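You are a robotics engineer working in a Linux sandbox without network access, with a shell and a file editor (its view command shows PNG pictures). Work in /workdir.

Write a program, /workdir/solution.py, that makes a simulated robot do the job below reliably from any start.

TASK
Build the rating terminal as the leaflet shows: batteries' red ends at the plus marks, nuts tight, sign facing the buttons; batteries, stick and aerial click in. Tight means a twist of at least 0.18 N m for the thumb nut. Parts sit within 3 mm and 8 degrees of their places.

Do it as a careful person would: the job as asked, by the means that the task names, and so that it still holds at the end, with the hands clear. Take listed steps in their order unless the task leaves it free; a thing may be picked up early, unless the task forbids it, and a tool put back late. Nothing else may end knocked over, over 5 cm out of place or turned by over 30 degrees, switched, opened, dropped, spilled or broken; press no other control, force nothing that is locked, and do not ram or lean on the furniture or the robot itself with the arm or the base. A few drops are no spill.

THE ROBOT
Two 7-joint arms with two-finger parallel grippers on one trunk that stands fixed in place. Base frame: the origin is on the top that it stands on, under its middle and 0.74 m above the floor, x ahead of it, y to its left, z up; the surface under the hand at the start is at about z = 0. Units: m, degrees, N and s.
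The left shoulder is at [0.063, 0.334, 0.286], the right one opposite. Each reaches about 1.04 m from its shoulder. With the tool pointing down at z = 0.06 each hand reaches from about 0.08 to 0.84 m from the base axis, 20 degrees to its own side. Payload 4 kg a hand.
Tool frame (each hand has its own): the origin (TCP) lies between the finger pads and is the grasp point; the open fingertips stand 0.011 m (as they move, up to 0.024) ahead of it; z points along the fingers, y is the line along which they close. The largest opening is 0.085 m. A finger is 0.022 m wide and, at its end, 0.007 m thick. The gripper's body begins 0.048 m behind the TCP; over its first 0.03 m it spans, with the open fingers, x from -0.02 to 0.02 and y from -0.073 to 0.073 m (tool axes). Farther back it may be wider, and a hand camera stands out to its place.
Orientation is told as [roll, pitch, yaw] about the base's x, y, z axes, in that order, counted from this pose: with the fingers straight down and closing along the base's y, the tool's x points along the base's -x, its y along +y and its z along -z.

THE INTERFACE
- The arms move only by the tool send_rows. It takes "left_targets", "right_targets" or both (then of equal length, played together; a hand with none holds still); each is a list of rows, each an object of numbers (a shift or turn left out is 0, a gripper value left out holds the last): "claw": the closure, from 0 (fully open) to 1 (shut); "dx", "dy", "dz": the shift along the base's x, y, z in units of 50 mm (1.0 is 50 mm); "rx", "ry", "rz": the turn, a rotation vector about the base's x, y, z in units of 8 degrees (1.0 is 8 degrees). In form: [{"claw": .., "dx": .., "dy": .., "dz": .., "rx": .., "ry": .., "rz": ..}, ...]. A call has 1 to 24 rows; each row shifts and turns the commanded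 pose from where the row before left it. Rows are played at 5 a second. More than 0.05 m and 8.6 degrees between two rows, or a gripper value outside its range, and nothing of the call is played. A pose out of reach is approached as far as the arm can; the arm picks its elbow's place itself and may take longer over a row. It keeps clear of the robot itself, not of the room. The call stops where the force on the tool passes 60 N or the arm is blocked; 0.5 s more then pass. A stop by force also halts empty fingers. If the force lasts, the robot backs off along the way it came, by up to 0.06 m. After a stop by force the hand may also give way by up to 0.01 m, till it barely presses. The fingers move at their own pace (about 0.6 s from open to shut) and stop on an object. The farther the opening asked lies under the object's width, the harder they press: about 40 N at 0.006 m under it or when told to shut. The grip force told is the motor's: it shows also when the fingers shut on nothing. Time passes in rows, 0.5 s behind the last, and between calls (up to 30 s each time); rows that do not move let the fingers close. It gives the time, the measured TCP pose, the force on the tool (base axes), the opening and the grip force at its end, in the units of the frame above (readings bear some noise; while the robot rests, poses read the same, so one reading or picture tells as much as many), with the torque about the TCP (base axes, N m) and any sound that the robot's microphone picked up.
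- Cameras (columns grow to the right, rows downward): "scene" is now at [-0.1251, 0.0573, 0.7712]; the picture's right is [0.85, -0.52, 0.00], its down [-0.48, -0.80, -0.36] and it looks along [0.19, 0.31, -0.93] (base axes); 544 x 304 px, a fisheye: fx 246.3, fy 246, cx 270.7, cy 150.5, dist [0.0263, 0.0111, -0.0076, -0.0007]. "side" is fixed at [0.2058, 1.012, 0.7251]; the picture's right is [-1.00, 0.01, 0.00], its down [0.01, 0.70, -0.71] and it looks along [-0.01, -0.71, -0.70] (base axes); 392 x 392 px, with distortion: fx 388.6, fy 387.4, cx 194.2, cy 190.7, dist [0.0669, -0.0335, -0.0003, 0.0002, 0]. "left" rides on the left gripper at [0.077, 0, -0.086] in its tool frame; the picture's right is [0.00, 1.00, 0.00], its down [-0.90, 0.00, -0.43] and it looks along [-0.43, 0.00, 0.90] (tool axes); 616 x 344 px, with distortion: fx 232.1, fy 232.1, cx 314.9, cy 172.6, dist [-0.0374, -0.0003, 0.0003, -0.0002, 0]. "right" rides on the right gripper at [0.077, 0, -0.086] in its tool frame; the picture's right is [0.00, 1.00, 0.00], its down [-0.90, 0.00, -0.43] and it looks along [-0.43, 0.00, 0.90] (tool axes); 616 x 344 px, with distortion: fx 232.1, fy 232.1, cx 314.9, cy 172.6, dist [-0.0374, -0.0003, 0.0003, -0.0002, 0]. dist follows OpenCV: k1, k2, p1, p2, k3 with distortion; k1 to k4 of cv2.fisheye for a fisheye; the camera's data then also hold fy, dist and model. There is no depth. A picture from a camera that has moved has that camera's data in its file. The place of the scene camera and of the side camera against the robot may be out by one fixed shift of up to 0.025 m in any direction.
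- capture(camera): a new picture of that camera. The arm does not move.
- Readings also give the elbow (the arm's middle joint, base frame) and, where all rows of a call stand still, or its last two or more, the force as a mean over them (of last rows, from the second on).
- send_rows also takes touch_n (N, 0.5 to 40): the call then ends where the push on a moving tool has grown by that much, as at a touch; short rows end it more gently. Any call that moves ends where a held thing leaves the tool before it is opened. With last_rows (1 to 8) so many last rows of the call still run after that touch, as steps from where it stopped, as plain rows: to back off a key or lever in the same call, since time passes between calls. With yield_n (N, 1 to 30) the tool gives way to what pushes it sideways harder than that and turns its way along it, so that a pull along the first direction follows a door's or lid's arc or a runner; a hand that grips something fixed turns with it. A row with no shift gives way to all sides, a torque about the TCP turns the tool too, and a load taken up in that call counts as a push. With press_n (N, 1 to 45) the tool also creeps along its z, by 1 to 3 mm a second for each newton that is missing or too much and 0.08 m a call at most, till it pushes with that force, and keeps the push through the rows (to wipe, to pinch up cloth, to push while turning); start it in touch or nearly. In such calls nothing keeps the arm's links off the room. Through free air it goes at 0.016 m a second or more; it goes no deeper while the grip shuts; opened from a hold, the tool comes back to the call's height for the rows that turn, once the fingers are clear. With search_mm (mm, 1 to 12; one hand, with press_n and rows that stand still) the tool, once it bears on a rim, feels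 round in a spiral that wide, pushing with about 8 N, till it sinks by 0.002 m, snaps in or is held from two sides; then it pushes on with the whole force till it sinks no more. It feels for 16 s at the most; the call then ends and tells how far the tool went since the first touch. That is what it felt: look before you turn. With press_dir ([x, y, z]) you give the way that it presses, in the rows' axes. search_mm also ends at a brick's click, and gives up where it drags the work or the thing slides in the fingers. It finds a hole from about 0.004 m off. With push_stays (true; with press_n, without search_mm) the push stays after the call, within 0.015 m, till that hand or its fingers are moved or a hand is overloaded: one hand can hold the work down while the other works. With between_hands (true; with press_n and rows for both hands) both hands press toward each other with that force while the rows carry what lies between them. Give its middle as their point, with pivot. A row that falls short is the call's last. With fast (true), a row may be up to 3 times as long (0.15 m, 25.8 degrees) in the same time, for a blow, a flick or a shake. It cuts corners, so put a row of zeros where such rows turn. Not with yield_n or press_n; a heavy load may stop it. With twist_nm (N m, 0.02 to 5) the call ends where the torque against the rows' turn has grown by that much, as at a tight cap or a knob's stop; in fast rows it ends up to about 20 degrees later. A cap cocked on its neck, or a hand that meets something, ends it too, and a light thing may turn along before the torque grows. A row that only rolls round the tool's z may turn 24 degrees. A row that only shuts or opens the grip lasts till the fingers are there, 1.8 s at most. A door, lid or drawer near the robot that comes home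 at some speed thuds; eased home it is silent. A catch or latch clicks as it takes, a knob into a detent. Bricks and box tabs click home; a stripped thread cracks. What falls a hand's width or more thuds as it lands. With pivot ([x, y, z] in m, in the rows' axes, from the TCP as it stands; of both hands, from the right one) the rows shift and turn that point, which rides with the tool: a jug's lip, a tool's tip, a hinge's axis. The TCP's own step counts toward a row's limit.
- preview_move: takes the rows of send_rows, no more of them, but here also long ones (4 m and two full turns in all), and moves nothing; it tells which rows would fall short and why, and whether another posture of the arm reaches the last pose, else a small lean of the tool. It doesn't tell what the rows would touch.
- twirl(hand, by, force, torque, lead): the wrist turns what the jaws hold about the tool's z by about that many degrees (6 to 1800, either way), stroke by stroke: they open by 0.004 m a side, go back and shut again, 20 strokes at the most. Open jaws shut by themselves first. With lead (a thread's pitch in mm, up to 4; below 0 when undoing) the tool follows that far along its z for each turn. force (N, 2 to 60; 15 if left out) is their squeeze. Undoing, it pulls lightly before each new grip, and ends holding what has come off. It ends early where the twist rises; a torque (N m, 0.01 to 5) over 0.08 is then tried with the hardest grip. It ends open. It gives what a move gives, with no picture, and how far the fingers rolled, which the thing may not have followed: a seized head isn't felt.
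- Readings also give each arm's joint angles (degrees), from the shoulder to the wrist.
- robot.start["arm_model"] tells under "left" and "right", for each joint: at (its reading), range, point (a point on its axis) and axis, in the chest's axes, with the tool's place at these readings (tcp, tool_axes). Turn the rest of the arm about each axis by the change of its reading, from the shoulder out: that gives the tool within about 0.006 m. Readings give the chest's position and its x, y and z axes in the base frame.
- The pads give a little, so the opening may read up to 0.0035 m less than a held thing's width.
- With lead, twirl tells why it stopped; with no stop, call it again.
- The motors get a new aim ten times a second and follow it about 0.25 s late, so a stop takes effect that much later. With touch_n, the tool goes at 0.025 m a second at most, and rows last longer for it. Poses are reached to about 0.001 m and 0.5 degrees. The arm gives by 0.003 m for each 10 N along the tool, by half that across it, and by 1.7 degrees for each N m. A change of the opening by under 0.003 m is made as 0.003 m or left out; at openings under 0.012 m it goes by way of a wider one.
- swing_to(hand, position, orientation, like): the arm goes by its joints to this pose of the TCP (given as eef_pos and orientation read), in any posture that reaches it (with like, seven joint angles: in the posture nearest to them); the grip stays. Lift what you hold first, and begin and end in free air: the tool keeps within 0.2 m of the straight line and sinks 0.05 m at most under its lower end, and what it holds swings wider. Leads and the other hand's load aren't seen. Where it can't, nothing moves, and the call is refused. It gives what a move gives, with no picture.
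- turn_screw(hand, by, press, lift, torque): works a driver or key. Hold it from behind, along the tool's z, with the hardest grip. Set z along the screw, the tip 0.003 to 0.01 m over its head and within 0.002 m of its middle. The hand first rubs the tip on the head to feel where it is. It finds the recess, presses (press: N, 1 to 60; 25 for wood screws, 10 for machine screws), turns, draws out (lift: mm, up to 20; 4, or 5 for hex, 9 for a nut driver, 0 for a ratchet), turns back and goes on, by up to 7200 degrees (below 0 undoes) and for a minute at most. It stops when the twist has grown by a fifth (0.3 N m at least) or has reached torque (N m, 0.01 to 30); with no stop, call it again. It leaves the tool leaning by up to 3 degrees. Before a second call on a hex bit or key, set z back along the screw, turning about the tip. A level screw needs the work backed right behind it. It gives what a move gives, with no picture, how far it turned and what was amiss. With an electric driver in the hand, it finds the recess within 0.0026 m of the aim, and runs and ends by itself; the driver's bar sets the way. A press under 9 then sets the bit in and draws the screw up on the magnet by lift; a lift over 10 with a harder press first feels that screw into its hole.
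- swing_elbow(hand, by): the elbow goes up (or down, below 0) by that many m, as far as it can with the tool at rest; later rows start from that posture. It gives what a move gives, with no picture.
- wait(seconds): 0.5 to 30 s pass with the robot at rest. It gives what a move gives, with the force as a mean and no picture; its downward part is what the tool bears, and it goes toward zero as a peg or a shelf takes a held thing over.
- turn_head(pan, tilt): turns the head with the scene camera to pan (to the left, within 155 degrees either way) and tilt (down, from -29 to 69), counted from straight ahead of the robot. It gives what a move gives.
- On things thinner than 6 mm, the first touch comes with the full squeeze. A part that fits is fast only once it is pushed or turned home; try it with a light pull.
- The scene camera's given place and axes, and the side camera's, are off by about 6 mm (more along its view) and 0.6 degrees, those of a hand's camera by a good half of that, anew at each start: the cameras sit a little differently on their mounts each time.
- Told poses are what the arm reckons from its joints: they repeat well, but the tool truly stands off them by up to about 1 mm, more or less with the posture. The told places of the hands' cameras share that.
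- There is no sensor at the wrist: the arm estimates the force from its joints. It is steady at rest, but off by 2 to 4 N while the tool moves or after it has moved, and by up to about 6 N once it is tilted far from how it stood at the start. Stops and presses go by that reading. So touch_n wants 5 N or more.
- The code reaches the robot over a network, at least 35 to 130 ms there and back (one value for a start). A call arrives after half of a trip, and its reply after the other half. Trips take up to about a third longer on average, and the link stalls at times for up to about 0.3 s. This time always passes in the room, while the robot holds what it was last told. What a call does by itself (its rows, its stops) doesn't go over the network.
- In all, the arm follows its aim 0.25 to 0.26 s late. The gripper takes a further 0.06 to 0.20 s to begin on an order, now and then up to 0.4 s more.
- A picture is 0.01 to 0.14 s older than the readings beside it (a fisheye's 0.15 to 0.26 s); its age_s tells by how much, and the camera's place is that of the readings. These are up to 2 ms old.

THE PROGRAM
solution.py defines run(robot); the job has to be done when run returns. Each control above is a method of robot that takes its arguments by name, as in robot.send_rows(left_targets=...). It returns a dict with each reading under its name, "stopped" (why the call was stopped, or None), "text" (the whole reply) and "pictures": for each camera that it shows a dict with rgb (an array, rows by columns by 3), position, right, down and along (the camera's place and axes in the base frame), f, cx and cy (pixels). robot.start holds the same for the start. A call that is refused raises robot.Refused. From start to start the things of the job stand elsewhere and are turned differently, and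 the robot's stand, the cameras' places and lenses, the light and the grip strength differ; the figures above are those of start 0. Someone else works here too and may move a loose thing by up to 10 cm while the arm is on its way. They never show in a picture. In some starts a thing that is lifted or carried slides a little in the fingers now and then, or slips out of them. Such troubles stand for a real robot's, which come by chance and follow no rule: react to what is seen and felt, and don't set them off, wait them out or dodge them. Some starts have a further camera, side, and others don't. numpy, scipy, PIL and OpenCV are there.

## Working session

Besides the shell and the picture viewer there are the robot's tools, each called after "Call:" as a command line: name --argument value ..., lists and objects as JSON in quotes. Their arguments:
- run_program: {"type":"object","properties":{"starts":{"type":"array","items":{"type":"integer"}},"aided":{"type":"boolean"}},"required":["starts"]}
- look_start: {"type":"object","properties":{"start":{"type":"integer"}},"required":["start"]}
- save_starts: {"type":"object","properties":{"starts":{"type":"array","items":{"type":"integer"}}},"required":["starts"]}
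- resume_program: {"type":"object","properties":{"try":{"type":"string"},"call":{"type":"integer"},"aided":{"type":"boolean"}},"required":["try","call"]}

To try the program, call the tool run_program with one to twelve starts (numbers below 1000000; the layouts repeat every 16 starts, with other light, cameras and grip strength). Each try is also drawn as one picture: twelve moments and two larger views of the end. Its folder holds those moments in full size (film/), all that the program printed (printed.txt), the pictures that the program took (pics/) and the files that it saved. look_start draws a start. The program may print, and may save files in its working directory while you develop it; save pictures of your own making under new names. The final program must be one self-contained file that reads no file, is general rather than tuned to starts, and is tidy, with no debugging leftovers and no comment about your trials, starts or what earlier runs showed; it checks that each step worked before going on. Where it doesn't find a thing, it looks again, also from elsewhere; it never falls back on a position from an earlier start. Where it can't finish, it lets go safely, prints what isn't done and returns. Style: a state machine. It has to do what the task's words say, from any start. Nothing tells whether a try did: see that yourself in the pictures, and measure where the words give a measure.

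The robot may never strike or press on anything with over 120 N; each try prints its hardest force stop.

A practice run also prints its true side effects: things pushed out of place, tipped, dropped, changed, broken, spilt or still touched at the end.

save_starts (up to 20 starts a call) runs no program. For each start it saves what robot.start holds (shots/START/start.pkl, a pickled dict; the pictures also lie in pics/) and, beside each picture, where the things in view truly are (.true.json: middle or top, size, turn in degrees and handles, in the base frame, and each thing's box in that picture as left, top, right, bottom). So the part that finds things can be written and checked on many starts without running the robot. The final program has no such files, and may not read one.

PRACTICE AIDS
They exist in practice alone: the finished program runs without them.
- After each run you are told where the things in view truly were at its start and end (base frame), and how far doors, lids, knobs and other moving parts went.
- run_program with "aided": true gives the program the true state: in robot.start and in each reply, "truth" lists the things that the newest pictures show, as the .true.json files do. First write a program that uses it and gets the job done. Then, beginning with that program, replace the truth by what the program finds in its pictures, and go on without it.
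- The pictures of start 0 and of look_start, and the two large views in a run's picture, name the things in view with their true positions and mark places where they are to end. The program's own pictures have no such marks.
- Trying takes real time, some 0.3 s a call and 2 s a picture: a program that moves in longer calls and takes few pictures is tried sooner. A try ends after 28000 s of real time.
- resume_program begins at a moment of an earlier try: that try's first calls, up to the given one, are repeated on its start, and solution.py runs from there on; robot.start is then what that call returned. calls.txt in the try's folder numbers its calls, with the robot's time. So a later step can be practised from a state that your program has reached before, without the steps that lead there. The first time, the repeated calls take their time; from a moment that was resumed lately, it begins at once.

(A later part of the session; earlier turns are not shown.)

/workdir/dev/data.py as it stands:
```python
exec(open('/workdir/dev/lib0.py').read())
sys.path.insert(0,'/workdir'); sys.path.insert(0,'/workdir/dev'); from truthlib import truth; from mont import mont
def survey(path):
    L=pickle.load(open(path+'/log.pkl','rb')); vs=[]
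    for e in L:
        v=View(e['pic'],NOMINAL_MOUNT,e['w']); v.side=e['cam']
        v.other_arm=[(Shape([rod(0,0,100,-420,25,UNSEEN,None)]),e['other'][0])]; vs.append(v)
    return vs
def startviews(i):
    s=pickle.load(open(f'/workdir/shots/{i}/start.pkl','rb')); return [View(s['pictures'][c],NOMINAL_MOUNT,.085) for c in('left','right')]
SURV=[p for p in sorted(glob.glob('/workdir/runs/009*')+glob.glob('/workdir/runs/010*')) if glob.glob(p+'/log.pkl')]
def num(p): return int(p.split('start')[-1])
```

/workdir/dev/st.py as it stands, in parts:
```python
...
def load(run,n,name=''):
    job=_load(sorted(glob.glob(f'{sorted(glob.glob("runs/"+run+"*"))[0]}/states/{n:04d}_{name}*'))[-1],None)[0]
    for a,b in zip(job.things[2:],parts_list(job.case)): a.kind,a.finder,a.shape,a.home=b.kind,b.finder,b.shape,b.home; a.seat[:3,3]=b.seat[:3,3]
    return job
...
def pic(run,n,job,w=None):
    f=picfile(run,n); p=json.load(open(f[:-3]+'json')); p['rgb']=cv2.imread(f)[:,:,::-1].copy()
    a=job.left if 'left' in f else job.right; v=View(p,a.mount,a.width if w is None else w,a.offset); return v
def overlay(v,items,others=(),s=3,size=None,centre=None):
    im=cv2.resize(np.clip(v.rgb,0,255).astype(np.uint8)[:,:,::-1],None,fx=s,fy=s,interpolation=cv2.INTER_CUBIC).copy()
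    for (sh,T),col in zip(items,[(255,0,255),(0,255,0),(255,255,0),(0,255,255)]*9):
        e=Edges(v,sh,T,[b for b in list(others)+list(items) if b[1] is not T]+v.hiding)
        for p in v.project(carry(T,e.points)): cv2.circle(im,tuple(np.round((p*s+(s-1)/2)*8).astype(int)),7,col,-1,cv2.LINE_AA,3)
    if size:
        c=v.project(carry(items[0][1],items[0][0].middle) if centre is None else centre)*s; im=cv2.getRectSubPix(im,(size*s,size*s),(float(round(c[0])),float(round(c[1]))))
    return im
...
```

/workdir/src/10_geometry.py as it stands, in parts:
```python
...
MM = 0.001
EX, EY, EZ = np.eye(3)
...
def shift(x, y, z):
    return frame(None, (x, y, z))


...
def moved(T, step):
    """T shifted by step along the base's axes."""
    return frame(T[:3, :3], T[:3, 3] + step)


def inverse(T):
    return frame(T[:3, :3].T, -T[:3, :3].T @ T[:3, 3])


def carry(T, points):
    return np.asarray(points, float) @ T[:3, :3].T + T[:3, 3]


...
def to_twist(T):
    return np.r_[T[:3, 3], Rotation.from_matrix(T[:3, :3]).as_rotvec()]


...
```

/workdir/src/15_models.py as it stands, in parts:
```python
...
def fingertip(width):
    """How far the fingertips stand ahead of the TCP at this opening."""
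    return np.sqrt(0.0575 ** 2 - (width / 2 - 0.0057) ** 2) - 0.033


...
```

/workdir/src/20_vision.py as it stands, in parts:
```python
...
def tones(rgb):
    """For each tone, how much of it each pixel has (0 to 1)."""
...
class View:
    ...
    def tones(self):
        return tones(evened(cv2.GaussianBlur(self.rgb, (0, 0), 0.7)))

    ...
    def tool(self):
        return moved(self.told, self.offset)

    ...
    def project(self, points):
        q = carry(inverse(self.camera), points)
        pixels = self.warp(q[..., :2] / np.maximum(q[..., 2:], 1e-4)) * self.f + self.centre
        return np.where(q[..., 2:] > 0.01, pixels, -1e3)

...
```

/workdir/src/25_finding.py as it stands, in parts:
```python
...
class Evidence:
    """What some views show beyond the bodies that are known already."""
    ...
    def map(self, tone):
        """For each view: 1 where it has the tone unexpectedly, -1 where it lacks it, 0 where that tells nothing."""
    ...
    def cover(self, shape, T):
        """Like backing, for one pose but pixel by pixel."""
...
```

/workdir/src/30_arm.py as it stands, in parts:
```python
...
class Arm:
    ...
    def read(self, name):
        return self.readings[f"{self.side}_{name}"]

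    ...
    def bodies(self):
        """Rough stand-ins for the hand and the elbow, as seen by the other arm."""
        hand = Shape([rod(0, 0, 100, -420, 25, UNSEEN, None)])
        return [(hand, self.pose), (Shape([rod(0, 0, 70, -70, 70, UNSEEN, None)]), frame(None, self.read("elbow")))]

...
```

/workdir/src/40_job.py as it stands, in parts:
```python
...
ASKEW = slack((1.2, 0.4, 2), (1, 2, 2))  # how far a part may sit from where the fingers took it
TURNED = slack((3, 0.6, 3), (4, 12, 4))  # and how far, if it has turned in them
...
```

View /tmp/a.png

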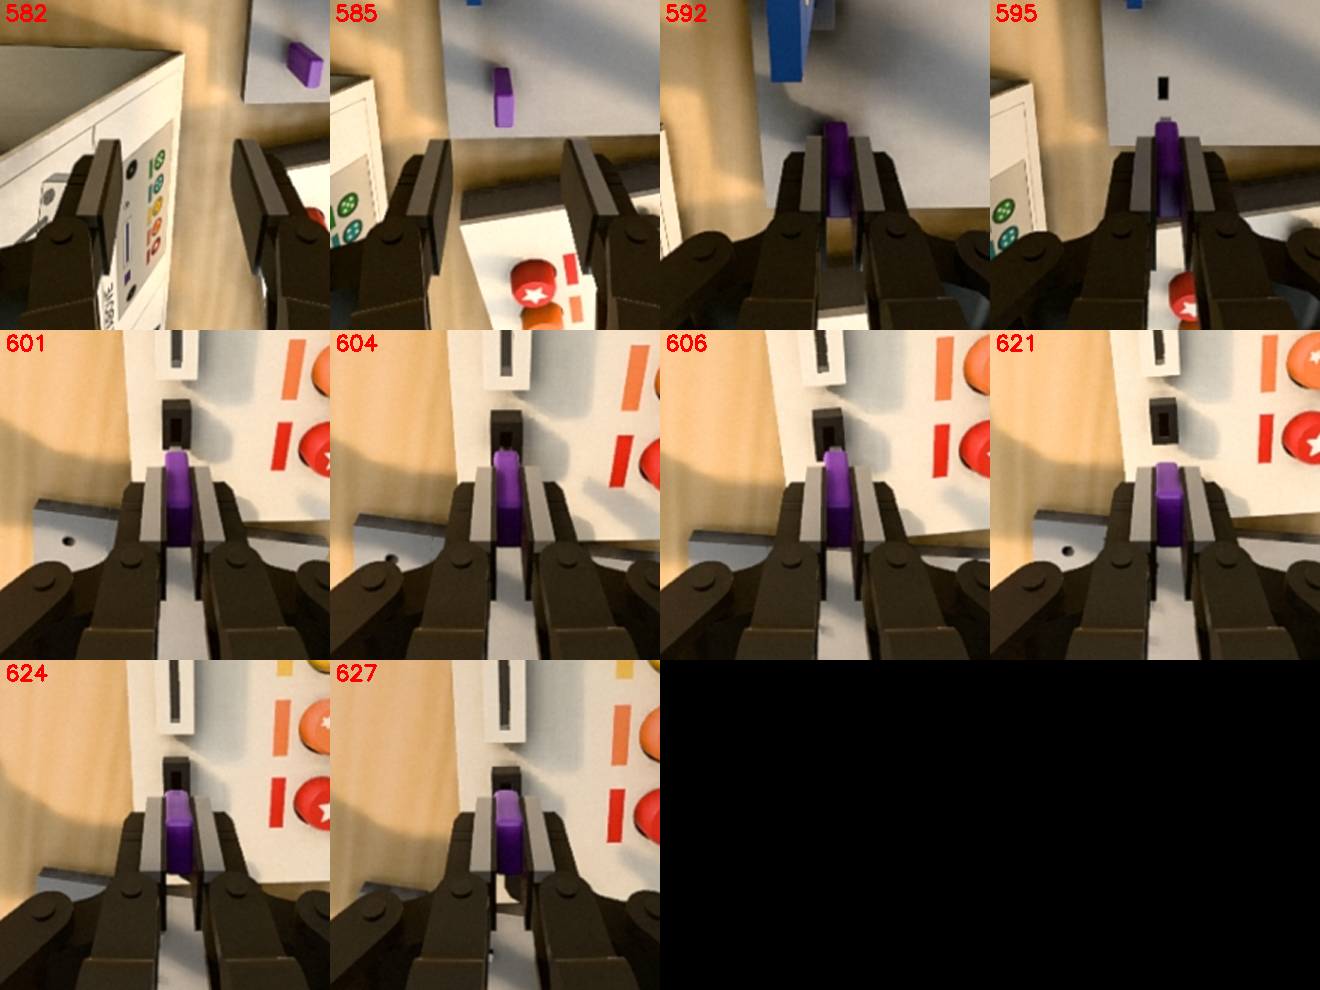

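```bash
cd /workdir; cat src/20_vision.py; cat dev/harness.py
```

```text
# --------------------------------------------------------------------------- pictures

HUES = {"red": (0, 15, 0.5), "orange": (27, 12, 0.66), "yellow": (53, 13, 0.64), "green": (124, 39, 0.2),
        "teal": (182, 19, 0.4), "blue": (223, 17, 0.38), "purple": (280, 28, 0.35)}  # hue, spread, least saturation


def ramp(x, middle, spread):
    return np.clip(0.5 + (x - middle) / (2 * spread), 0, 1)


def evened(rgb):
    """The picture with the colour cast and the exposure that make the table's wood look as usual."""
    hue, saturation, value = np.moveaxis(cv2.cvtColor(rgb[::4, ::4].copy(), cv2.COLOR_RGB2HSV), -1, 0)
    wood = rgb[::4, ::4][(hue > 20) & (hue < 55) & (saturation > 0.22) & (saturation < 0.6) & (value > 70)]
    if len(wood) < 400:
        return rgb
    gains = (WOOD / np.median(wood, 0)).astype(np.float32)
    return rgb * gains.mean() * (gains / gains.mean()) ** 0.7


def tones(rgb):
    """For each tone, how much of it each pixel has (0 to 1)."""
    hue, saturation, value = np.moveaxis(cv2.cvtColor(rgb, cv2.COLOR_RGB2HSV), -1, 0)
    chroma = saturation * value
    despite_sheen = saturation + np.maximum(chroma - 95, 0) / 250
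    shares = {}
    for name, (middle, spread, least) in HUES.items():
        shares[name] = ramp(-np.abs(wrap(hue - middle)), -spread, 3) * ramp(chroma, 75 * least + 6, 8)
        if name in ("orange", "yellow"):  # shaded wood in their glow looks like them, but paler
            purest = cv2.dilate(cv2.blur(np.minimum(despite_sheen, 1) * shares[name], (3, 3)), np.ones((21, 21), np.uint8))
            least = np.maximum(least, (purest - 0.13) * ramp(-value, -185, 20))
        shares[name] *= ramp(despite_sheen, least, 0.07)
    shares["wood"] = ramp(-np.abs(hue - 38), -24, 4) * ramp(saturation, 0.2, 0.07)
    plain = ramp(-chroma, -42, 10)
    around = cv2.morphologyEx(value, cv2.MORPH_CLOSE, np.ones((61, 61), np.uint8))
    shares["black"] = plain * ramp(-value / np.clip(around, 80, 150), -0.6, 0.15)
    shares["white"] = ramp(-saturation, -0.22, 0.07) * ramp(value, 172, 22)
    shares["grey"] = (1 - shares["wood"]) * (1 - shares["white"]) * (1 - shares["green"])
    shares["any"] = 1 - shares["wood"]
    return shares


class View:
    """A hand camera's picture, with the tool's pose and the grip's opening at that moment."""

    def __init__(self, picture, mount, width, offset=(0, 0, 0)):
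        self.rgb = picture["rgb"].astype(np.float32)
        self.f = np.array([picture["f"], picture.get("fy", picture["f"])])
        self.centre = np.array([picture["cx"], picture["cy"]])
        self.dist = np.r_[picture.get("dist", []), np.zeros(5)][:5]
        told = np.column_stack([picture["right"], picture["down"], picture["along"]])
        self.told = frame(Rotation.from_matrix(told).as_matrix(), picture["position"]) @ inverse(NOMINAL_MOUNT)
        self.mount, self.width, self.offset = mount, width, offset
        self.fingers, self.in_the_way = finger_shape(width), []

    def tones(self):
        return tones(evened(cv2.GaussianBlur(self.rgb, (0, 0), 0.7)))

    @property
    def tool(self):
        return moved(self.told, self.offset)

    @property
    def hiding(self):
        return [(self.fingers, self.tool)] + self.in_the_way

    @property
    def camera(self):
        return self.tool @ self.mount

    @property
    def eye(self):
        return self.camera[:3, 3]

    def warp(self, xy):
        k1, k2, p1, p2, k3 = self.dist
        x, y = xy[..., 0], xy[..., 1]
        rr = np.minimum(x * x + y * y, 4.0)
        gain = 1 + rr * (k1 + rr * (k2 + rr * k3))
        return np.stack([x * gain + 2 * p1 * x * y + p2 * (rr + 2 * x * x),
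                         y * gain + p1 * (rr + 2 * y * y) + 2 * p2 * x * y], -1)

    def project(self, points):
        q = carry(inverse(self.camera), points)
        pixels = self.warp(q[..., :2] / np.maximum(q[..., 2:], 1e-4)) * self.f + self.centre
        return np.where(q[..., 2:] > 0.01, pixels, -1e3)

    def rays(self, pixels):
        target = (np.asarray(pixels, float) - self.centre) / self.f
        xy = target.copy()
        for _ in range(7):
            xy += target - self.warp(xy)
        return unit(np.concatenate([xy, np.ones_like(xy[..., :1])], -1)) @ self.camera[:3, :3].T

    def on_plane(self, pixels, z):
        rays = self.rays(pixels)
        return self.eye + rays * ((z - self.eye[2]) / np.minimum(rays[..., 2:], -1e-3))

    def inside(self, pixels, margin):
        return np.all((pixels > margin) & (pixels < np.array(self.rgb.shape[1::-1]) - 1 - margin), -1)

    def sample(self, pixels):
        pixels = np.asarray(pixels, np.float32)
        return cv2.remap(self.rgb, pixels[..., 0], pixels[..., 1], cv2.INTER_CUBIC, borderMode=cv2.BORDER_REPLICATE)


def unshaded(colours, paints):
    """Rows of colours with most of the light and shade of each row's paint taken out."""
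    return colours - 0.8 * (colours * paints[:, None]).sum(2, keepdims=True) * paints[:, None]


class Edges:
    """The edges of a body that a view should show, and where the picture has them."""

    BESIDE = np.array([-2.2, -0.6, 0.6, 2.2])

    def __init__(self, view, shape, T, others):
        self.view, self.shape = view, shape
        eye = carry(inverse(T), view.eye)
        spacing = 2.0 ** np.round(np.log2(length(eye - shape.middle) * shape.reach ** 0.33 * 0.032))
        points, tangents = shape.outline(eye, spacing)
        world = carry(T, points)
        pixels = view.project(world)
        along = view.project(world + 1e-4 * tangents @ T[:3, :3].T) - pixels
        sight = lengths(world - view.eye)
        keep = np.flatnonzero(view.inside(pixels, 4) & (lengths(along) * sight > 0.25e-4 * view.f[0]))
        bodies = [(shape, T)] + others
        keep = keep[cast(bodies, view.eye, unit(world[keep] - view.eye))[0] > sight[keep] - 0.4 * MM]
        normals = unit(along[keep]) @ np.array([[0, 1.0], [-1, 0]])
        beside = pixels[keep, None] + self.BESIDE[:, None] * normals[:, None]
        _, colours, owners = cast(bodies, view.eye, view.rays(beside.reshape(-1, 2)))
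        colours, owners = colours.reshape(-1, 4, 3), owners.reshape(-1, 4)
        own = (owners == 0) & (shape.reach < 0.06)
        crease = own.all(1) & (lengths(unit(colours[:, 1]) - unit(colours[:, 2])) < 1e-3)
        vivid = np.ptp(colours, axis=2) * own * ~crease[:, None]
        paints = unit(colours[np.arange(len(keep)), vivid.argmax(1)]) * (vivid.max(1, keepdims=True) > 50)
        colours = unshaded(colours, paints)
        colours[crease] *= 250 / lengths(colours[crease]).max(1)[:, None, None]
        step = colours[:, 2] - colours[:, 1]
        clutter = lengths(colours[:, 0] - colours[:, 1]) + lengths(colours[:, 3] - colours[:, 2])
        unsure = np.isin(owners, unseen(bodies)).any(1)
        good = (lengths(step) > 25) & (clutter < 0.4 * lengths(step)) & ~unsure
        self.index = keep[good]
        self.points, self.normals, self.step, self.paints = points[self.index], normals[good], step[good], paints[good]
        self.crease, self.weights = crease[good, None], np.minimum(lengths(self.step), 120) / 120
        self.found, self.strength = np.zeros((len(self.points), 2)), np.zeros(len(self.points))

    def seek(self, T, span):
        """Looks up to span pixels to either side of each edge for the matching step in colour."""
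        if not len(self.points):
            return
        offsets = np.arange(-span - 2.5, span + 2.6, 0.5)
        pixels = self.view.project(carry(T, self.points))
        line = pixels[:, None] + offsets[:, None] * self.normals[:, None]
        along = 0.8 * self.normals[:, None, ::-1] * (1, -1)
        profile = unshaded((self.view.sample(line - along) + self.view.sample(line + along)) / 2, self.paints)
        slope = gaussian_filter1d(profile, 1.3, axis=1, order=1)[:, 3:-3] * 2
        offsets, size = offsets[3:-3], lengths(slope)
        agree = self.agreement(slope)
        peak = np.zeros(size.shape, bool)
        peak[:, 1:-1] = (size[:, 1:-1] >= size[:, :-2]) & (size[:, 1:-1] > size[:, 2:])
        score = np.sqrt(np.where(self.crease, np.minimum(size, 12), size)) * agree * peak * np.exp(-0.5 * (offsets / (0.9 * span)) ** 2)
        rows, best = np.arange(len(size)), np.clip(score.argmax(1), 1, size.shape[1] - 2)
        a, b, c = (size[rows, best + k] for k in (-1, 0, 1))
        offset = offsets[best] + 0.25 * np.clip((a - c) / np.minimum(a - 2 * b + c, -1e-6), -1, 1)
        self.found = pixels + offset[:, None] * self.normals
        self.strength = np.clip((b - 2.0) / 10.0, 0, 1) * agree[rows, best] * (score[rows, best] > 0)

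    def support(self, T, shifts):
        """For each shift of the body: the weight of the edges that lie on a sharp and matching step in colour."""
        if not len(self.points):
            return np.zeros(len(shifts))
        pixels = self.view.project(carry(T, self.points)[:, None] + shifts)
        before, step, after = np.diff([unshaded(self.view.sample(pixels + offset * self.normals[:, None]), self.paints)
                                       for offset in (-4.8, -1.6, 1.6, 4.8)], axis=0)
        size = lengths(step)
        sharpness = np.clip((size - np.maximum(lengths(before), lengths(after))) / (0.5 * size + 8), 0, 1)
        return self.weights @ (sharpness * self.agreement(step))

    def agreement(self, steps):
        """For rows of steps in colour: how well they agree with the one expected at each edge."""
        return np.where(self.crease, 1.0, np.clip(0.35 + np.einsum("nkc,nc->nk", steps, unit(self.step)) / (lengths(steps) + 1e-6), 0, 1))

    def misses(self, T):
        return ((self.view.project(carry(T, self.points)) - self.found) * self.normals).sum(1)

    def slopes(self, T, about):
        """How the misses change as the body is twisted in the frame `about`."""
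        world = carry(T, self.points)
        base = self.view.project(world)
        pull = np.stack([((self.view.project(world + 1e-6 * axis) - base) * self.normals).sum(1) / 1e-6
                         for axis in about[:3, :3].T], 1)
        return np.hstack([pull, np.cross(carry(inverse(about), world), pull)])

    def equations(self, T, slopes, span, tool_slack):
        """Normal equations [H | g] of the misses.

        They allow for the told tool pose and the body's seeming size to be a little off, and for glare eating into dark things.
        """
        misses = self.misses(T)
        weights = self.strength * np.maximum(1 - (misses / (0.6 * span + 0.3)) ** 2, 0) ** 2
        of_tool = self.slopes(T, self.view.tool)
        sight = (carry(T, self.shape.middle) - self.view.eye) @ self.view.tool[:3, :3]
        glare = 0.4 * np.sign(self.step.sum(1)) * ~self.crease[:, 0]
        J = np.column_stack([of_tool * tool_slack, of_tool[:, :3] @ sight * MM / self.shape.reach, glare, slopes, misses])
        G = J.T @ (J * weights[:, None])
        return (G[8:, 8:] - G[8:, :8] @ np.linalg.solve(G[:8, :8] + np.eye(8), G[:8, 8:]))[:-1]

    def tally(self, T):
        """The weight of the edges that were found in their place, and that of all."""
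        near = np.clip(1.6 - np.abs(self.misses(T)), 0, 1) * np.minimum(3 * self.strength, 1)
        return np.array([self.weights @ near, self.weights.sum()])


def slack(mm, degrees):
    """Standard deviations of a twist: mm along and degrees about x, y and z."""
    return np.r_[np.broadcast_to(mm, 3) * MM, np.radians(np.broadcast_to(degrees, 3))]


TOOL_SLACK, NO_SLACK = slack(0.25, 0.035), slack(1e-3, 1e-4)


def fit(views, shape, T, others, leeway, spans, about=None, expected=None):
    """Refines a body's pose by its edges; gives the pose and the share of its edges that match.

    leeway is how far it may be from the expected pose, in the frame `about` (the base's axes
    at its middle by default); spans are the search widths in pixels, pass by pass.
    """
    expected = T if expected is None else expected
    about = frame(None, carry(expected, shape.middle)) if about is None else about
    tool_slack = TOOL_SLACK if len(views) > 1 else NO_SLACK
    for number, span in enumerate(spans):
        if number % 3 == 0:
            matches = [Edges(view, shape, T, others + view.hiding) for view in views]
        system = np.zeros((6, 7))
        for edges in matches:
            edges.seek(T, span)
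            system += edges.equations(T, edges.slopes(T, about), span, tool_slack)
        strayed = to_twist(inverse(about) @ T @ inverse(expected) @ about)
        step = -np.linalg.solve(system[:, :6] + np.diag(leeway ** -2.0), system[:, 6] + strayed / leeway ** 2)
        T = about @ from_twist(step) @ inverse(about) @ T
    found, wanted = sum(edges.tally(T) for edges in matches)
    return T, found / (wanted + 3)


def refit(views, shape, T, others, leeway, about=None):
    """Like fit, but where that matches badly it also starts from around the expected pose."""
    about = frame(None, carry(T, shape.middle)) if about is None else about
    spans = (6, 5, 4, 3, 3, 2, 2, 1.5)
    pose, quality = fit(views, shape, T, others, leeway, spans, about)
    wide = np.diag(leeway)[leeway * np.r_[1, 1, 1, [shape.reach] * 3] > 0.9 * MM]
    for size, twist in itertools.product((1, -1, 2, -2, 3.5, -3.5), wide):
        if quality < 0.65:
            start = about @ from_twist(size * twist) @ inverse(about) @ T
            other, better = fit(views, shape, start, others, leeway, spans, about, T)
            if better > max(quality + 0.12, 0.5):
                pose, quality = other, better
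    return pose, quality


def fit_mount(views, shape, expected, others, mount):
    """Refines the camera's place on the hand by the edges of a body and of the fingers.

    Gives that place, the body's pose and the share of the edges that match.
    """
    prior = np.eye(12)
    prior[6:9, 9:] = np.cross(np.eye(3), mount[:3, 3]).T
    prior /= np.r_[slack((20, 20, 1.5), (0.1, 0.1, 20)), slack(4, 0.5)][:, None]
    T, about = expected, frame(None, expected[:3, 3])
    for span in (14, 12, 10, 9, 8, 7, 6, 5, 4, 4, 3, 3, 2, 2, 1.5, 1.5):
        system, tally = np.zeros((12, 13)), 0
        for view in views:
            view.mount = mount
            edges = Edges(view, shape, T, others + view.hiding)
            edges.seek(T, span)
            system += edges.equations(T, np.hstack([edges.slopes(T, about), -edges.slopes(T, view.tool)]), span, TOOL_SLACK)
            fingers = Edges(view, finger_shape(view.width, matched=True), view.tool, [(shape, T)] + others)
            fingers.seek(view.tool, span)
            system[6:, 6:] += fingers.equations(view.tool, -fingers.slopes(view.tool, view.tool), span, slack(0.2, 0.3))
            tally += np.array([edges.tally(T), fingers.tally(view.tool)])
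        strayed = np.r_[to_twist(inverse(about) @ T @ inverse(expected) @ about),
                        mount[:3, 3] - NOMINAL_MOUNT[:3, 3], to_twist(mount @ inverse(NOMINAL_MOUNT))[3:]]
        step = -np.linalg.solve(system[:, :12] + prior.T @ prior, system[:, 12] + prior.T @ (np.diag(prior) * strayed))
        T, mount = about @ from_twist(step[:6]) @ inverse(about) @ T, from_twist(step[6:]) @ mount
    return mount, T, (tally[:, 0] / (tally[:, 1] + 3)) @ (0.7, 0.3)


def calibrate(views, shape, T, others):
    """Like fit_mount, from places along the camera's view and, as long as that matches badly, from places beside it."""
    def better(start):
        return max(best, fit_mount(views, shape, T, others, start), key=lambda found: found[2])

    best = fit_mount(views, shape, T, others, NOMINAL_MOUNT)
    for axis, side in itertools.product((7 * EZ, 5 * EY, 5 * EX), SIDES):
        if axis[2] or best[2] < 0.75:
            best = better(NOMINAL_MOUNT @ shift(*side * axis * MM))
    return better(best[0])

# ======================= dev harness (not part of the final program)
import pickle, sys, types, io, os, glob, time
_G=globals(); _m=types.ModuleType('sol'); _m.__dict__.update(_G); sys.modules['sol']=_m
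for _v in list(_G.values()):
    if isinstance(_v,type) and _v.__module__==__name__: _v.__module__='sol'
np.set_printoptions(precision=2,suppress=True,linewidth=200)
_LOG=open('log.txt','w')
_ELB=open('elbow.txt','w')
def log(*a): print(*a,file=_LOG,flush=True)
def _consts():
    c={}
    for k,v in _G.items():
        if isinstance(v,(Shape,Flat,Small,Kind)) or k in ("stick_plug","sign_print"): c[k]=v
    return c
class _Spy:
    def __init__(s,r): s._r=r; s.start=r.start; s.Refused=r.Refused; s.n=0; s.t=r.start['time']; s.last=None; s.j={}; s.bad=0; s.truth=r.start.get('truth')
    def __getattr__(s,name):
        def f(**k):
            s.n+=1
            try: r=getattr(s._r,name)(**k)
            except s.Refused as e: log('   REFUSED',name,e); raise
            s.t=r.get('time',s.t)
            s.j={a:r.get(a+'_joint angles',s.j.get(a)) for a in('left','right')}
            if name not in('capture','preview_move'): print(s.n,name,*[(a[0],r[a+'_elbow'],s.j[a]) for a in ('left','right')],file=_ELB,flush=True)
            if r.get('truth'): s.truth=r['truth']
            if name=='capture': s.last=s.n; return r
            extra=[l for l in r['text'].split('\n') if l and not l.startswith(('stops so far','left joints','right joints','left_','right_','chest','head','time','truth','every row'))]
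            extra=[l.split(';')[0].replace('the force on the tool changed by as much as was asked','TOUCH') if 'as was asked' in l else l for l in extra]
            opt={a:b for a,b in k.items() if not a.endswith('targets') and a!='press_dir'}
            h=k.get('hand') or ('left' if 'left_targets' in k else 'right')
            rows=k.get(h+'_targets',[]); claw=rows and 'claw' in rows[-1]
            if name=='preview_move':
                s.bad+=bool(extra)
                if extra and s.bad%10==1: log(f'   #{s.n} preview({s.bad})',str(extra)[str(extra).find('('):][:90],s.j.get(h))
            elif name=='swing_to' and not extra: log(f'   #{s.n} swing {h[0]}',np.round(k['like']),np.round(np.array(s.j[h])-k['like']),np.round((np.array(r[h+'_eef_pos'])-k['position'])*1e3,1))
            elif name=='twirl': log(f'   #{s.n} twirl',round(k['by']),'z',r[h+'_eef_pos'][2],*extra,s.j[h])
            elif _STATE=='tighten' and not extra: print(round(r[h+'_torque'][2],2),end=' ',file=_LOG)
            elif extra or (opt and _STATE!='pick') or (claw and rows[-1]['claw']>.99) or VERBOSE:
                log(f'   #{s.n} {s.t} {h[0]} {name if name!="send_rows" else len(rows)}',opt,'z',round(r[h+'_eef_pos'][2]*1e3,1),'F',r[h+'_wrist_force'],*([np.array(r[h+'_eef_pos'][:2])*1e3,'M',r[h+'_torque']] if VERBOSE else []),'w',r[h+'_grip_width'],r[h+'_grasp_force'],*extra,*([r[h+'_joint angles']] if VERBOSE else []))
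            return r
        return f
def _save(job,state):
    if state.__name__ not in SAVE: return
    ids={id(v):k for k,v in _consts().items()}; ids[id(job.robot)]='ROBOT'
    class P(pickle.Pickler):
        def persistent_id(s,o): return ids.get(id(o))
    os.makedirs('states',exist_ok=True)
    tones={id(v):v.__dict__.pop('tones',None) for v in job.views}
    for v in job.views: v.rgb=v.rgb.astype(np.uint8)
    P(open(f'states/{job.robot.n:04d}_{state.__name__}.pkl','wb')).dump((job,state.__name__,job.robot.n))
    for v in job.views:
        v.rgb=v.rgb.astype(np.float32)
        if tones[id(v)] is not None: v.tones=tones[id(v)]
def _load(path,robot):
    c=dict(_consts(),ROBOT=robot)
    class U(pickle.Unpickler):
        def persistent_load(s,k): return c[k]
        def find_class(s,m,n): n={'Printed':'Marked'}.get(n,n); return _G[n] if n in _G and m=='sol' else super().find_class(m,n)
    job,name,n=U(open(path,'rb')).load()
    for v in job.views: v.rgb=v.rgb.astype(np.float32); v.__dict__.setdefault('in_the_way',v.__dict__.get('other_arm'))
    job.left.other,job.right.other=job.right,job.left; job.set_parking(); [a.__dict__.setdefault("barred",[]) for a in job.arms]
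    return job,name,n
SAVE=('drag_case','draw_out','survey','calibrate','find_parts','choose','pick','align','insert','tighten','release','finish','inspect','recover','push_home')
_fit=fit; _refit=refit; _SPY=None; _STATE=''
def refit(views,shape,T,others,leeway,about=None):
    T2,q=_refit(views,shape,T,others,leeway,about)
    A=about if about is not None else frame(None,carry(T,shape.middle)); d=to_twist(inverse(A)@T2@inverse(T)@A)
    if _SPY and not sys._getframe(1).f_code.co_name=="confirm": log(f'     fit#{_SPY.last} {"held" if about is not None else "seat" if leeway is SETTLED else "guide"} q={q:.2f} d',np.round(d[:3]*1e3,1),np.round(np.degrees(d[3:]),1))
    return T2,q
_travel=Arm.travel
def _tr(s,goal,bodies,load=np.zeros((0,4)),onward=()):
    try: _travel(s,goal,bodies,load,onward)
    except NoWay as e:
        if _SPY and 'no way' in str(e):
            ws=list(itertools.islice(s.ways(s.aim,goal,np.concatenate([hand_balls(round(s.width,3)),load]),bodies),13))
            if getattr(s,'_nw',None)!=_SPY.n: log('     noway',s.side,len(ws),'ways',s.aim[:3,3],round(heading(s.aim)[0]),'->',goal[:3,3],round(heading(goal)[0]),np.array(s.postures([s.aim,goal])).T.ravel(),np.round(s.read('joint angles')))
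            s._nw=_SPY.n; os.makedirs('states',exist_ok=True); pickle.dump((s.side,s.aim,goal,[T for _,T in bodies],load,list(onward),dict(s.readings,pictures=0)),open(f'states/{_SPY.n:04d}_noway.pk','wb'))
        raise
Arm.travel=_tr
def _truth(job,t):
    if t is None or t.pose is None: return ''
    c=carry(t.pose,t.shape.middle); s=f'{c*1e3} tip{angle(t.pose[:3,2],EZ):.0f}'
    tr=job.robot.truth
    if tr:
        x=min(tr,key=lambda x:length(c-x['centre'])); s+=f' | {x["name"]} {np.round((x["centre"]-c)*1e3,1)} t{x["tilt"]}'
    return s
def run(robot):
    global _SPY,_STATE
    _SPY=spy=_Spy(robot)
    if RESUME and robot.start['time']>0:
        job,name,spy.n=_load(RESUME,spy); state=getattr(job,name); job.left.readings.update({k:v for k,v in robot.start.items() if k!='pictures'})
        fresh=parts_list(job.case)
        for k,v in Job(spy).__dict__.items(): job.__dict__.setdefault(k,v)
        for t in job.things: t.__dict__.setdefault('last_seen',None)
        if job.arm is None: job.arm=job.right
        for a,b in zip(job.things[2:],fresh):
            a.kind,a.finder,a.shape,a.home=b.kind,b.finder,b.shape,b.home; a.seat[:3,3]=b.seat[:3,3]
    else:
        job=Job(spy); state=job.rise
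    _JOB[:]=[job]
    while state is not None:
        _STATE=state.__name__; _save(job,state); t0=time.process_time()
        if STOP(job,state): break
        if _STATE not in('choose','bring','align'): log(f'[{spy.n} t={spy.t}] {_STATE}',job.part.name if job.part and _STATE in('approach','seek') else '',_truth(job,job.part) if _STATE in('pick',) else '',f'short {job.short()*1e3:.1f}' if _STATE in('insert','release','tighten') and job.held is not None else '')
        if _STATE=='pick': m=job.move; log('     move',m.arm.side,'seat' if np.allclose(m.goal,job.seat(job.part)) else f'STAGE {m.goal[:3,3]*1e3}',f'cost {m.cost:.1f} tilt {angle(m.pick.tool[:3,2],-EZ):.0f},{angle(m.place.tool[:3,2],-EZ):.0f} open {m.pick.opening*1e3:.0f},{m.place.opening*1e3:.0f}',np.array(m.arm.postures([m.place.tool])).ravel())
        c0=job.case.pose
        f0=job.failed; state=job.step(state)
        if job.failed is not f0 and job.failed: log('  !! SETBACK',job.failed)
        if _STATE=='drag_case': log('     drag',job.arm.side,(job.case.pose-c0)[:2,3]*1e3,round(wrap(yaw_of(job.case.pose)-yaw_of(c0)),1),'room',round(job.spare_room(c0),3),round(job.spare_room(job.case.pose),3))
        if _STATE=='find_parts':
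            for t in job.things: log('    ',t.name,_truth(job,t))
        if _STATE=='calibrate':
            for a in job.arms: d=to_twist(inverse(NOMINAL_MOUNT)@a.mount); log('    ',a.side,d[:3]*1e3,np.degrees(d[3:]),a.offset*1e3)
        if time.process_time()-t0>4: log(f'     cpu {time.process_time()-t0:.0f}')
    print('fitted',sum(t.fitted for t in job.parts),'time',spy.t)
ONLY=(); _JOB=[]; _bring=Job.bring; _release=Job.release; _tighten=Job.tighten; _p2c=Arm.press_to_click; _choose=Job.choose
def _left(job): return job.part is not None and getattr(job.part,'dropped',0)<DROP(job)
def bring(job):
    t=job.part; arm=job.arm
    if _left(job) and getattr(t,'armed',True):
        t.dropped=getattr(t,'dropped',0)+1; t.armed=False; t.t0=job.robot.n; job.misfits=0
        rng=np.random.default_rng(int(abs(job.case.pose[0,3])*1e7)+job.parts.index(t)*10+t.dropped)
        t.__dict__.setdefault('origin',t.centre); u=np.clip(rng.uniform(-.25,1.25),0,1); c=t.origin*(1-u)+carry(job.seat(t),t.shape.middle)*u
        now=carry(arm.pose@job.held,t.shape.middle); goal=moved(arm.aim,(c-now)*(1,1,0)+rng.normal(size=3)*(.006,.006,0)+(0,0,rng.uniform(-.02,.0)))
        with contextlib.suppress(Setback): job.go(moved(goal,(0,0,max(0,.062-carry(goal@job.held,t.shape.corners)[:,2].min())*(u>.5))))
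        log('  ** DROP',t.name,arm.pose[:3,3]*1e3)
        arm.grip(arm.width+.012); job.robot.wait(seconds=.5); arm.grip(0); raise Setback('forced drop')
    return _bring(job)
def _again(job):
    t=job.part; log(f'  ** CYCLE ok {t.name} tries {t.tries} calls {job.robot.n-getattr(t,"t0",0)}')
    if not _left(job) or job.arm.clicked: return None
    job.arm.line(moved(job.arm.aim,.05*EZ),.01); t.tries=0; t.armed=True; return job.bring
def release(job): return (getattr(job.part,'dropped',0) and _again(job)) or _release(job)
def tighten(job): return (getattr(job.part,'dropped',0) and _again(job)) or _tighten(job)
def _p(arm):
    if not (_JOB and _STATE=='insert' and _left(_JOB[0])): _p2c(arm)
def choose(job):
    if ONLY: job.parts=[t for t in job.parts if t.name in ONLY]
    t=next((t for t in job.parts if not t.fitted),None)
    if t is not None and getattr(t,'dropped',0) and t.tries>PATIENCE-2 and job.held is None:
        log('  ** CYCLE FAILED',t.name); t.fitted=t.inspected=True
    return _choose(job)
Job.bring,Job.release,Job.tighten,Job.choose,Arm.press_to_click=bring,release,tighten,choose,_p
_sd=Job.set_down; _lg=Job.let_go
def _tt(job,tag):
    x=min(job.robot.truth or [{'centre':0}],key=lambda x:length(carry(job.goal,job.part.shape.middle)-x['centre']))
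    if 'name' in x: log('     ~',tag,x['name'],np.round((x['centre']-carry(job.goal,job.part.shape.middle))*1e3,1),'t',x['tilt'],'goal',job.goal[:3,3]*1e3,round(angle(job.goal[:3,2],EZ)))
def let_go(job,opening):
    if _STATE!='set_down' or job.robot.truth is None: return _lg(job,opening)
    job.look(); _tt(job,'down'); job.part.pose,job.held=job.arm.pose@job.held,None
    job.arm.grip(opening); job.look(); _tt(job,'open'); job.arm.line(backed(job.arm.aim,HOVER),0.02); job.look(); _tt(job,'up')
Job.let_go=let_go
```

```bash
cd /workdir; cat > /tmp/v2.py <<'E'
exec(open('/workdir/dev/st.py').read())
refit=_refit
run='037_start54'
job=load(run,600,'align'); t=job.part; job.arm
ims=[]
for n in (595,601,604,606,621,624):
    v=pic(run,n,job,0.0087)
    pinch=v.tool@shift(0,0,fingertip(.0087)-6*MM); shape,others,exp=t.shape,job.bodies(t),v.tool@job.held
    ev=Evidence([v],others)
    pose,q=refit([v],shape,exp,others,ASKEW,pinch)
    slid=max((moved(exp,-d*MM*EZ) for d in range(0,45,4)),key=lambda T:ev.cover(shape,T)[1])
    res=[(exp,0),(pose,q)]+[refit([v],shape,s,others,TURNED,pinch) for s in (exp,slid)]
    print(n,'slid',round((exp-slid)[2,3]*1e3))
    for T,q in res:
        d=to_twist(inverse(pinch)@T@inverse(exp)@pinch)
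        print('   q %.2f'%q,np.round(ev.cover(shape,T),2),d[:3]*1e3,np.degrees(d[3:]))
    row=[overlay(v,[(shape,T)],others,s=4,size=80,centre=carry(exp,shape.middle))[:,80:240] for T,q in res]
    c=v.project(carry(exp,shape.middle)); m=cv2.getRectSubPix(v.tones['purple'].astype(np.float32),(40,80),tuple(map(float,c))); m=cv2.resize((m*255).astype(np.uint8),(160,320),interpolation=cv2.INTER_NEAREST)
    ims.append(np.hstack(row+[np.dstack([m]*3)]))
cv2.imwrite('/tmp/a.png',np.vstack([np.hstack(ims[i:i+2]) for i in range(0,6,2)]))
E
python3 /tmp/v2.py
```

```text
595 slid 20
   q 0.00 [  0.13 133.08] [0. 0. 0.] [ 0. -0.  0.]
   q 0.76 [  0.13 133.47] [-0.04  0.01 -0.07] [-0.05  0.19 -0.25]
   q 0.74 [  0.13 134.47] [-0.11  0.01  0.05] [-0.07  0.44 -0.36]
   q 0.66 [  0.52 378.22] [-5.36  0.13 19.  ] [ -0.65 -14.49   1.27]
601 slid 16
   q 0.00 [ 0.08 90.22] [0. 0. 0.] [-0. -0.  0.]
   q 0.62 [  0.1  105.22] [0.08 0.02 0.41] [ 0.03 -0.4   0.11]
   q 0.75 [  0.14 137.22] [0.58 0.04 0.87] [-0.06 -4.31 -0.1 ]
   q 0.74 [  0.59 421.09] [-4.65  0.27 14.87] [ -0.69 -18.22   0.47]
604 slid 16
   q 0.00 [  0.14 146.07] [ 0. -0.  0.] [-0. -0.  0.]
   q 0.62 [  0.16 161.93] [1.12 0.59 1.35] [-0.8  -1.58  1.85]
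   q 0.64 [ 0.09 93.93] [2.02 0.45 0.94] [-1.85  5.35  2.14]
   q 0.75 [  0.37 296.51] [ 0.15 -0.9  16.99] [ 1.66 -5.79 -2.46]
606 slid 12
   q 0.00 [  0.27 289.65] [0. 0. 0.] [ 0. -0. -0.]
   q 0.75 [  0.29 307.65] [ 0.09 -0.04  0.29] [-0.1  -1.02 -0.13]
   q 0.73 [  0.29 307.65] [ 0.11 -0.05  0.25] [-0.24 -1.13 -0.31]
   q 0.80 [  0.38 369.97] [-5.05  0.13  7.94] [-0.45  0.96  0.8 ]
621 slid 4
   q 0.00 [  0.28 297.24] [ 0. -0.  0.] [ 0.  0. -0.]
   q 0.09 [  0.32 330.22] [ 0.46 -0.01  1.  ] [ 0.04 -0.42 -0.1 ]
   q 0.52 [  0.27 279.4 ] [-2.26  0.04 -1.93] [ 2.63 -6.31  0.77]
   q 0.74 [  0.49 429.31] [-2.84 -0.05  2.73] [  0.4  -14.99   0.62]
624 slid 8
   q 0.00 [  0.2 208.5] [0. 0. 0.] [0. 0. 0.]
   q 0.56 [  0.22 222.72] [ 0.75 -0.3   2.29] [ 0.37 -0.09 -0.84]
   q 0.74 [  0.16 172.7 ] [ 2.74 -0.01  1.53] [ 1.47  2.88 -0.73]
   q 0.64 [  0.2  193.11] [-0.65 -0.14  8.28] [ 1.35  2.19 -1.  ]
```

View /tmp/a.png

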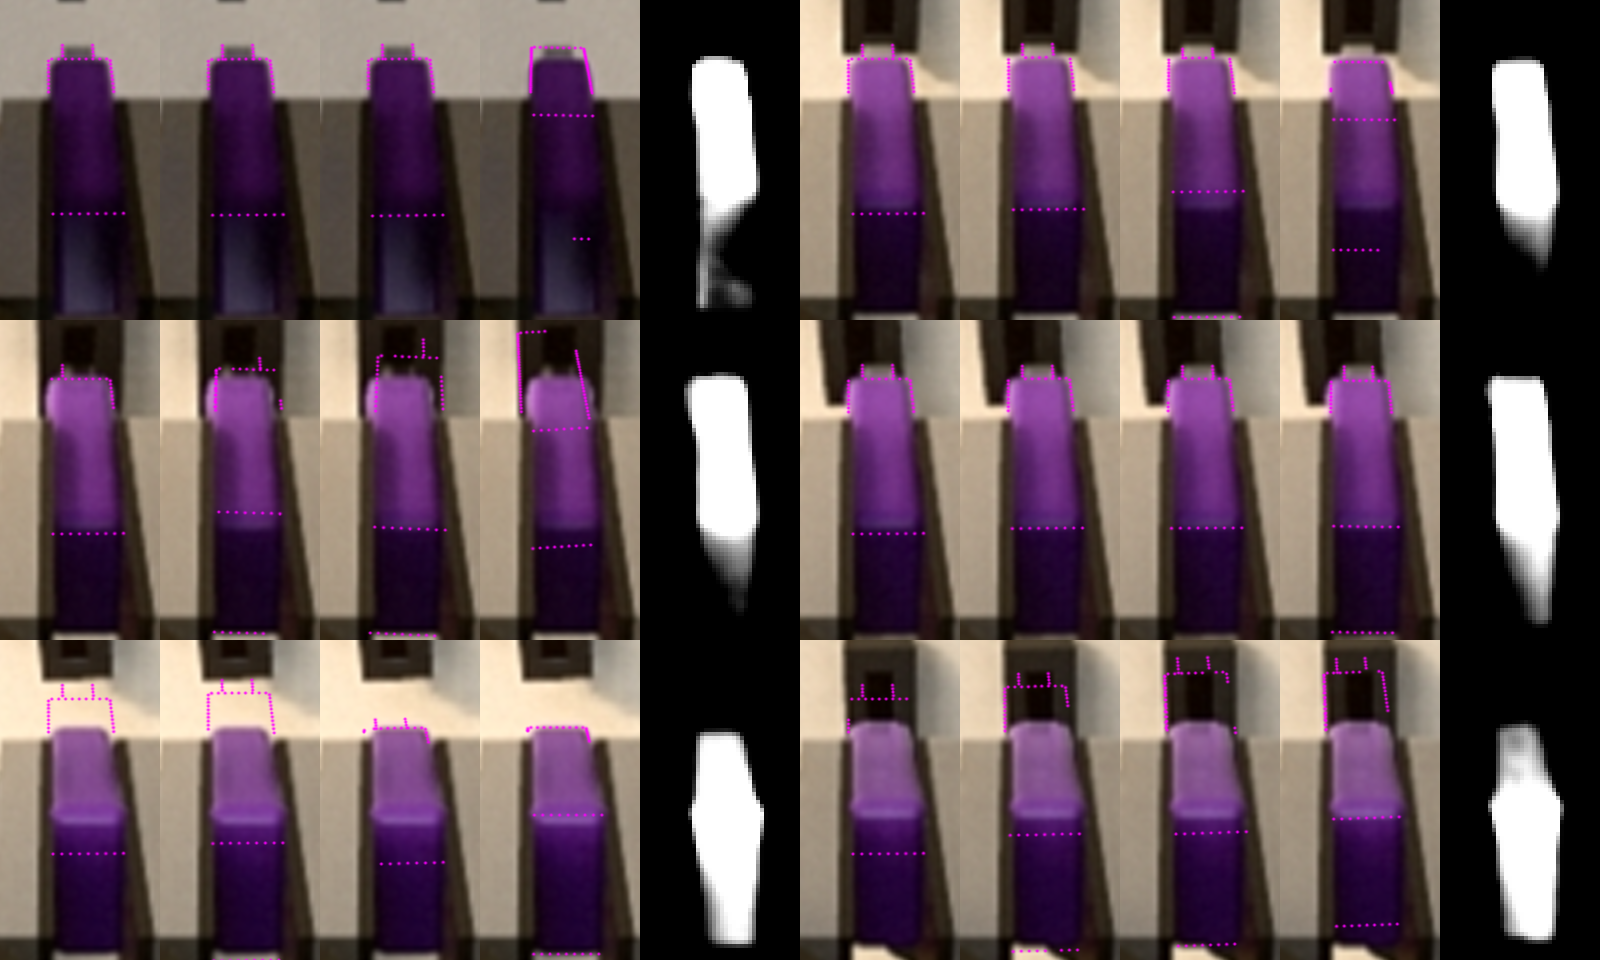

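```bash
cd /workdir; ls runs | sed 's/_start.*//' | uniq -c | tail -12 | tr '\n' ' '; echo; grep -n "tinted" src/10_geometry.py; sed -n '/def tinted/,/^$/p' src/10_geometry.py; sed -n 1,122p src/15_models.py | grep -n "PAINTS\|Shape(" | cut -c1-220; for r in 032 034 037; do cat runs/${r}_*/log.txt | grep "held q" | awk '{gsub(/[\[\]]/," "); q=substr($3,3); m=sqrt($5^2+$6^2+$7^2); n++; if(q<0.65) low++; if (m>1.5) big++} END{print n,low,big}'; done
```

```text
      1 026       1 027       4 028       4 029       8 030       8 031       8 032       4 033       4 034       4 035       4 036       8 037 
257:    def tinted(self):
    def tinted(self):
        """For each of its paints, the brightest last: points on the painted surface, their normals times their areas,
        and which of them show from each of the BEARINGS."""
        area, found = (length(self.hi - self.lo) / 9) ** 2, []
        for name, paint in reversed(PAINTS.items()):
            facets = [facet for s in self.solids if s.colour == paint for facet in s.facets(area)]
            if facets:
                points, areas = (np.concatenate(column) for column in zip(*facets))
                shows = np.array([self.shows(points + 0.3 * MM * unit(areas), 0.2 * bearing) for bearing in BEARINGS])
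                bare = shows.any(0)
                found.append((name, points[bare], areas[bare], shows[:, bare]))
        return found

8:PAINTS = {"red": (200, 38, 30), "orange": (230, 120, 20), "yellow": (230, 200, 35), "teal": (22, 150, 160),
33:    return Shape(solids)
42:    return Shape(solids)
51:    solids += [patch((k - 2) * BUTTON_PITCH, -10, 29.7, 7.6, PLATE_TOP, PAINTS[name]) for k, name in enumerate(BUTTON_COLOURS)]
52:    return Shape(solids)
59:    return Shape(solids)
63:    return Shape([rod(0, 0, 3.7, 0, 7, paint, None), rod(0, 0, 17.15, 7, 10, paint, "all"),
68:BATTERY = Shape([rod(0, 0, 7, -24.5, 9, BLACK, "all"), rod(0, 0, 7, 9, 24.5, PAINTS["red"], "all")])
69:NUT = Shape([rod(0, 0, 12.8, -2.2, 7, BLACK, "all", 3.2), rod(0, 0, 7, -7, -2.2, BLACK, "all", 3.2)])
70:STICK = Shape([box(0, 0, 12, 4.5, 0, 9, (165, 165, 170)), box(0, 0, 17.4, 8.6, 9, 41.7, PAINTS["purple"], "all")])
71:AERIAL = Shape([rod(0, 0, 6.3, 0, 28, BLACK, "all"), cone(0, 0, 6.3, 3.9, 28, 79, BLACK)])
72:SIGN = Shape([box(0, 0, 70, 4, 0, 75, PAINTS["blue"], "all")])
73:LEAFLET = Shape([box(0, 75 + 6.5 * k, 434, 194 - 13 * k, 22.5 * k, 22.5 * k + 22.5, UNSEEN, None) for k in range(12)])
74:WALL = Shape([box(0, -500, 3000, 1000, -500, 1500, UNSEEN, None)])
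75:PLATE_REST = Shape([box(0, 100, 136, 276, -100, 100, UNSEEN, None)])  # in the frame of the board that lies on it
77:TRUNK = Shape([rod(0, 0, 51, 0, 50, UNSEEN, None), rod(0, 0, 44, 50, 88, UNSEEN, None), box(-21, 0, 158, 56, 86, 109, UNSEEN, None),
107:    return Shape(solids + [box(0, 0, 72, 80, -150, -68, UNSEEN, None)])
626 130 30
610 120 36
654 150 27
```

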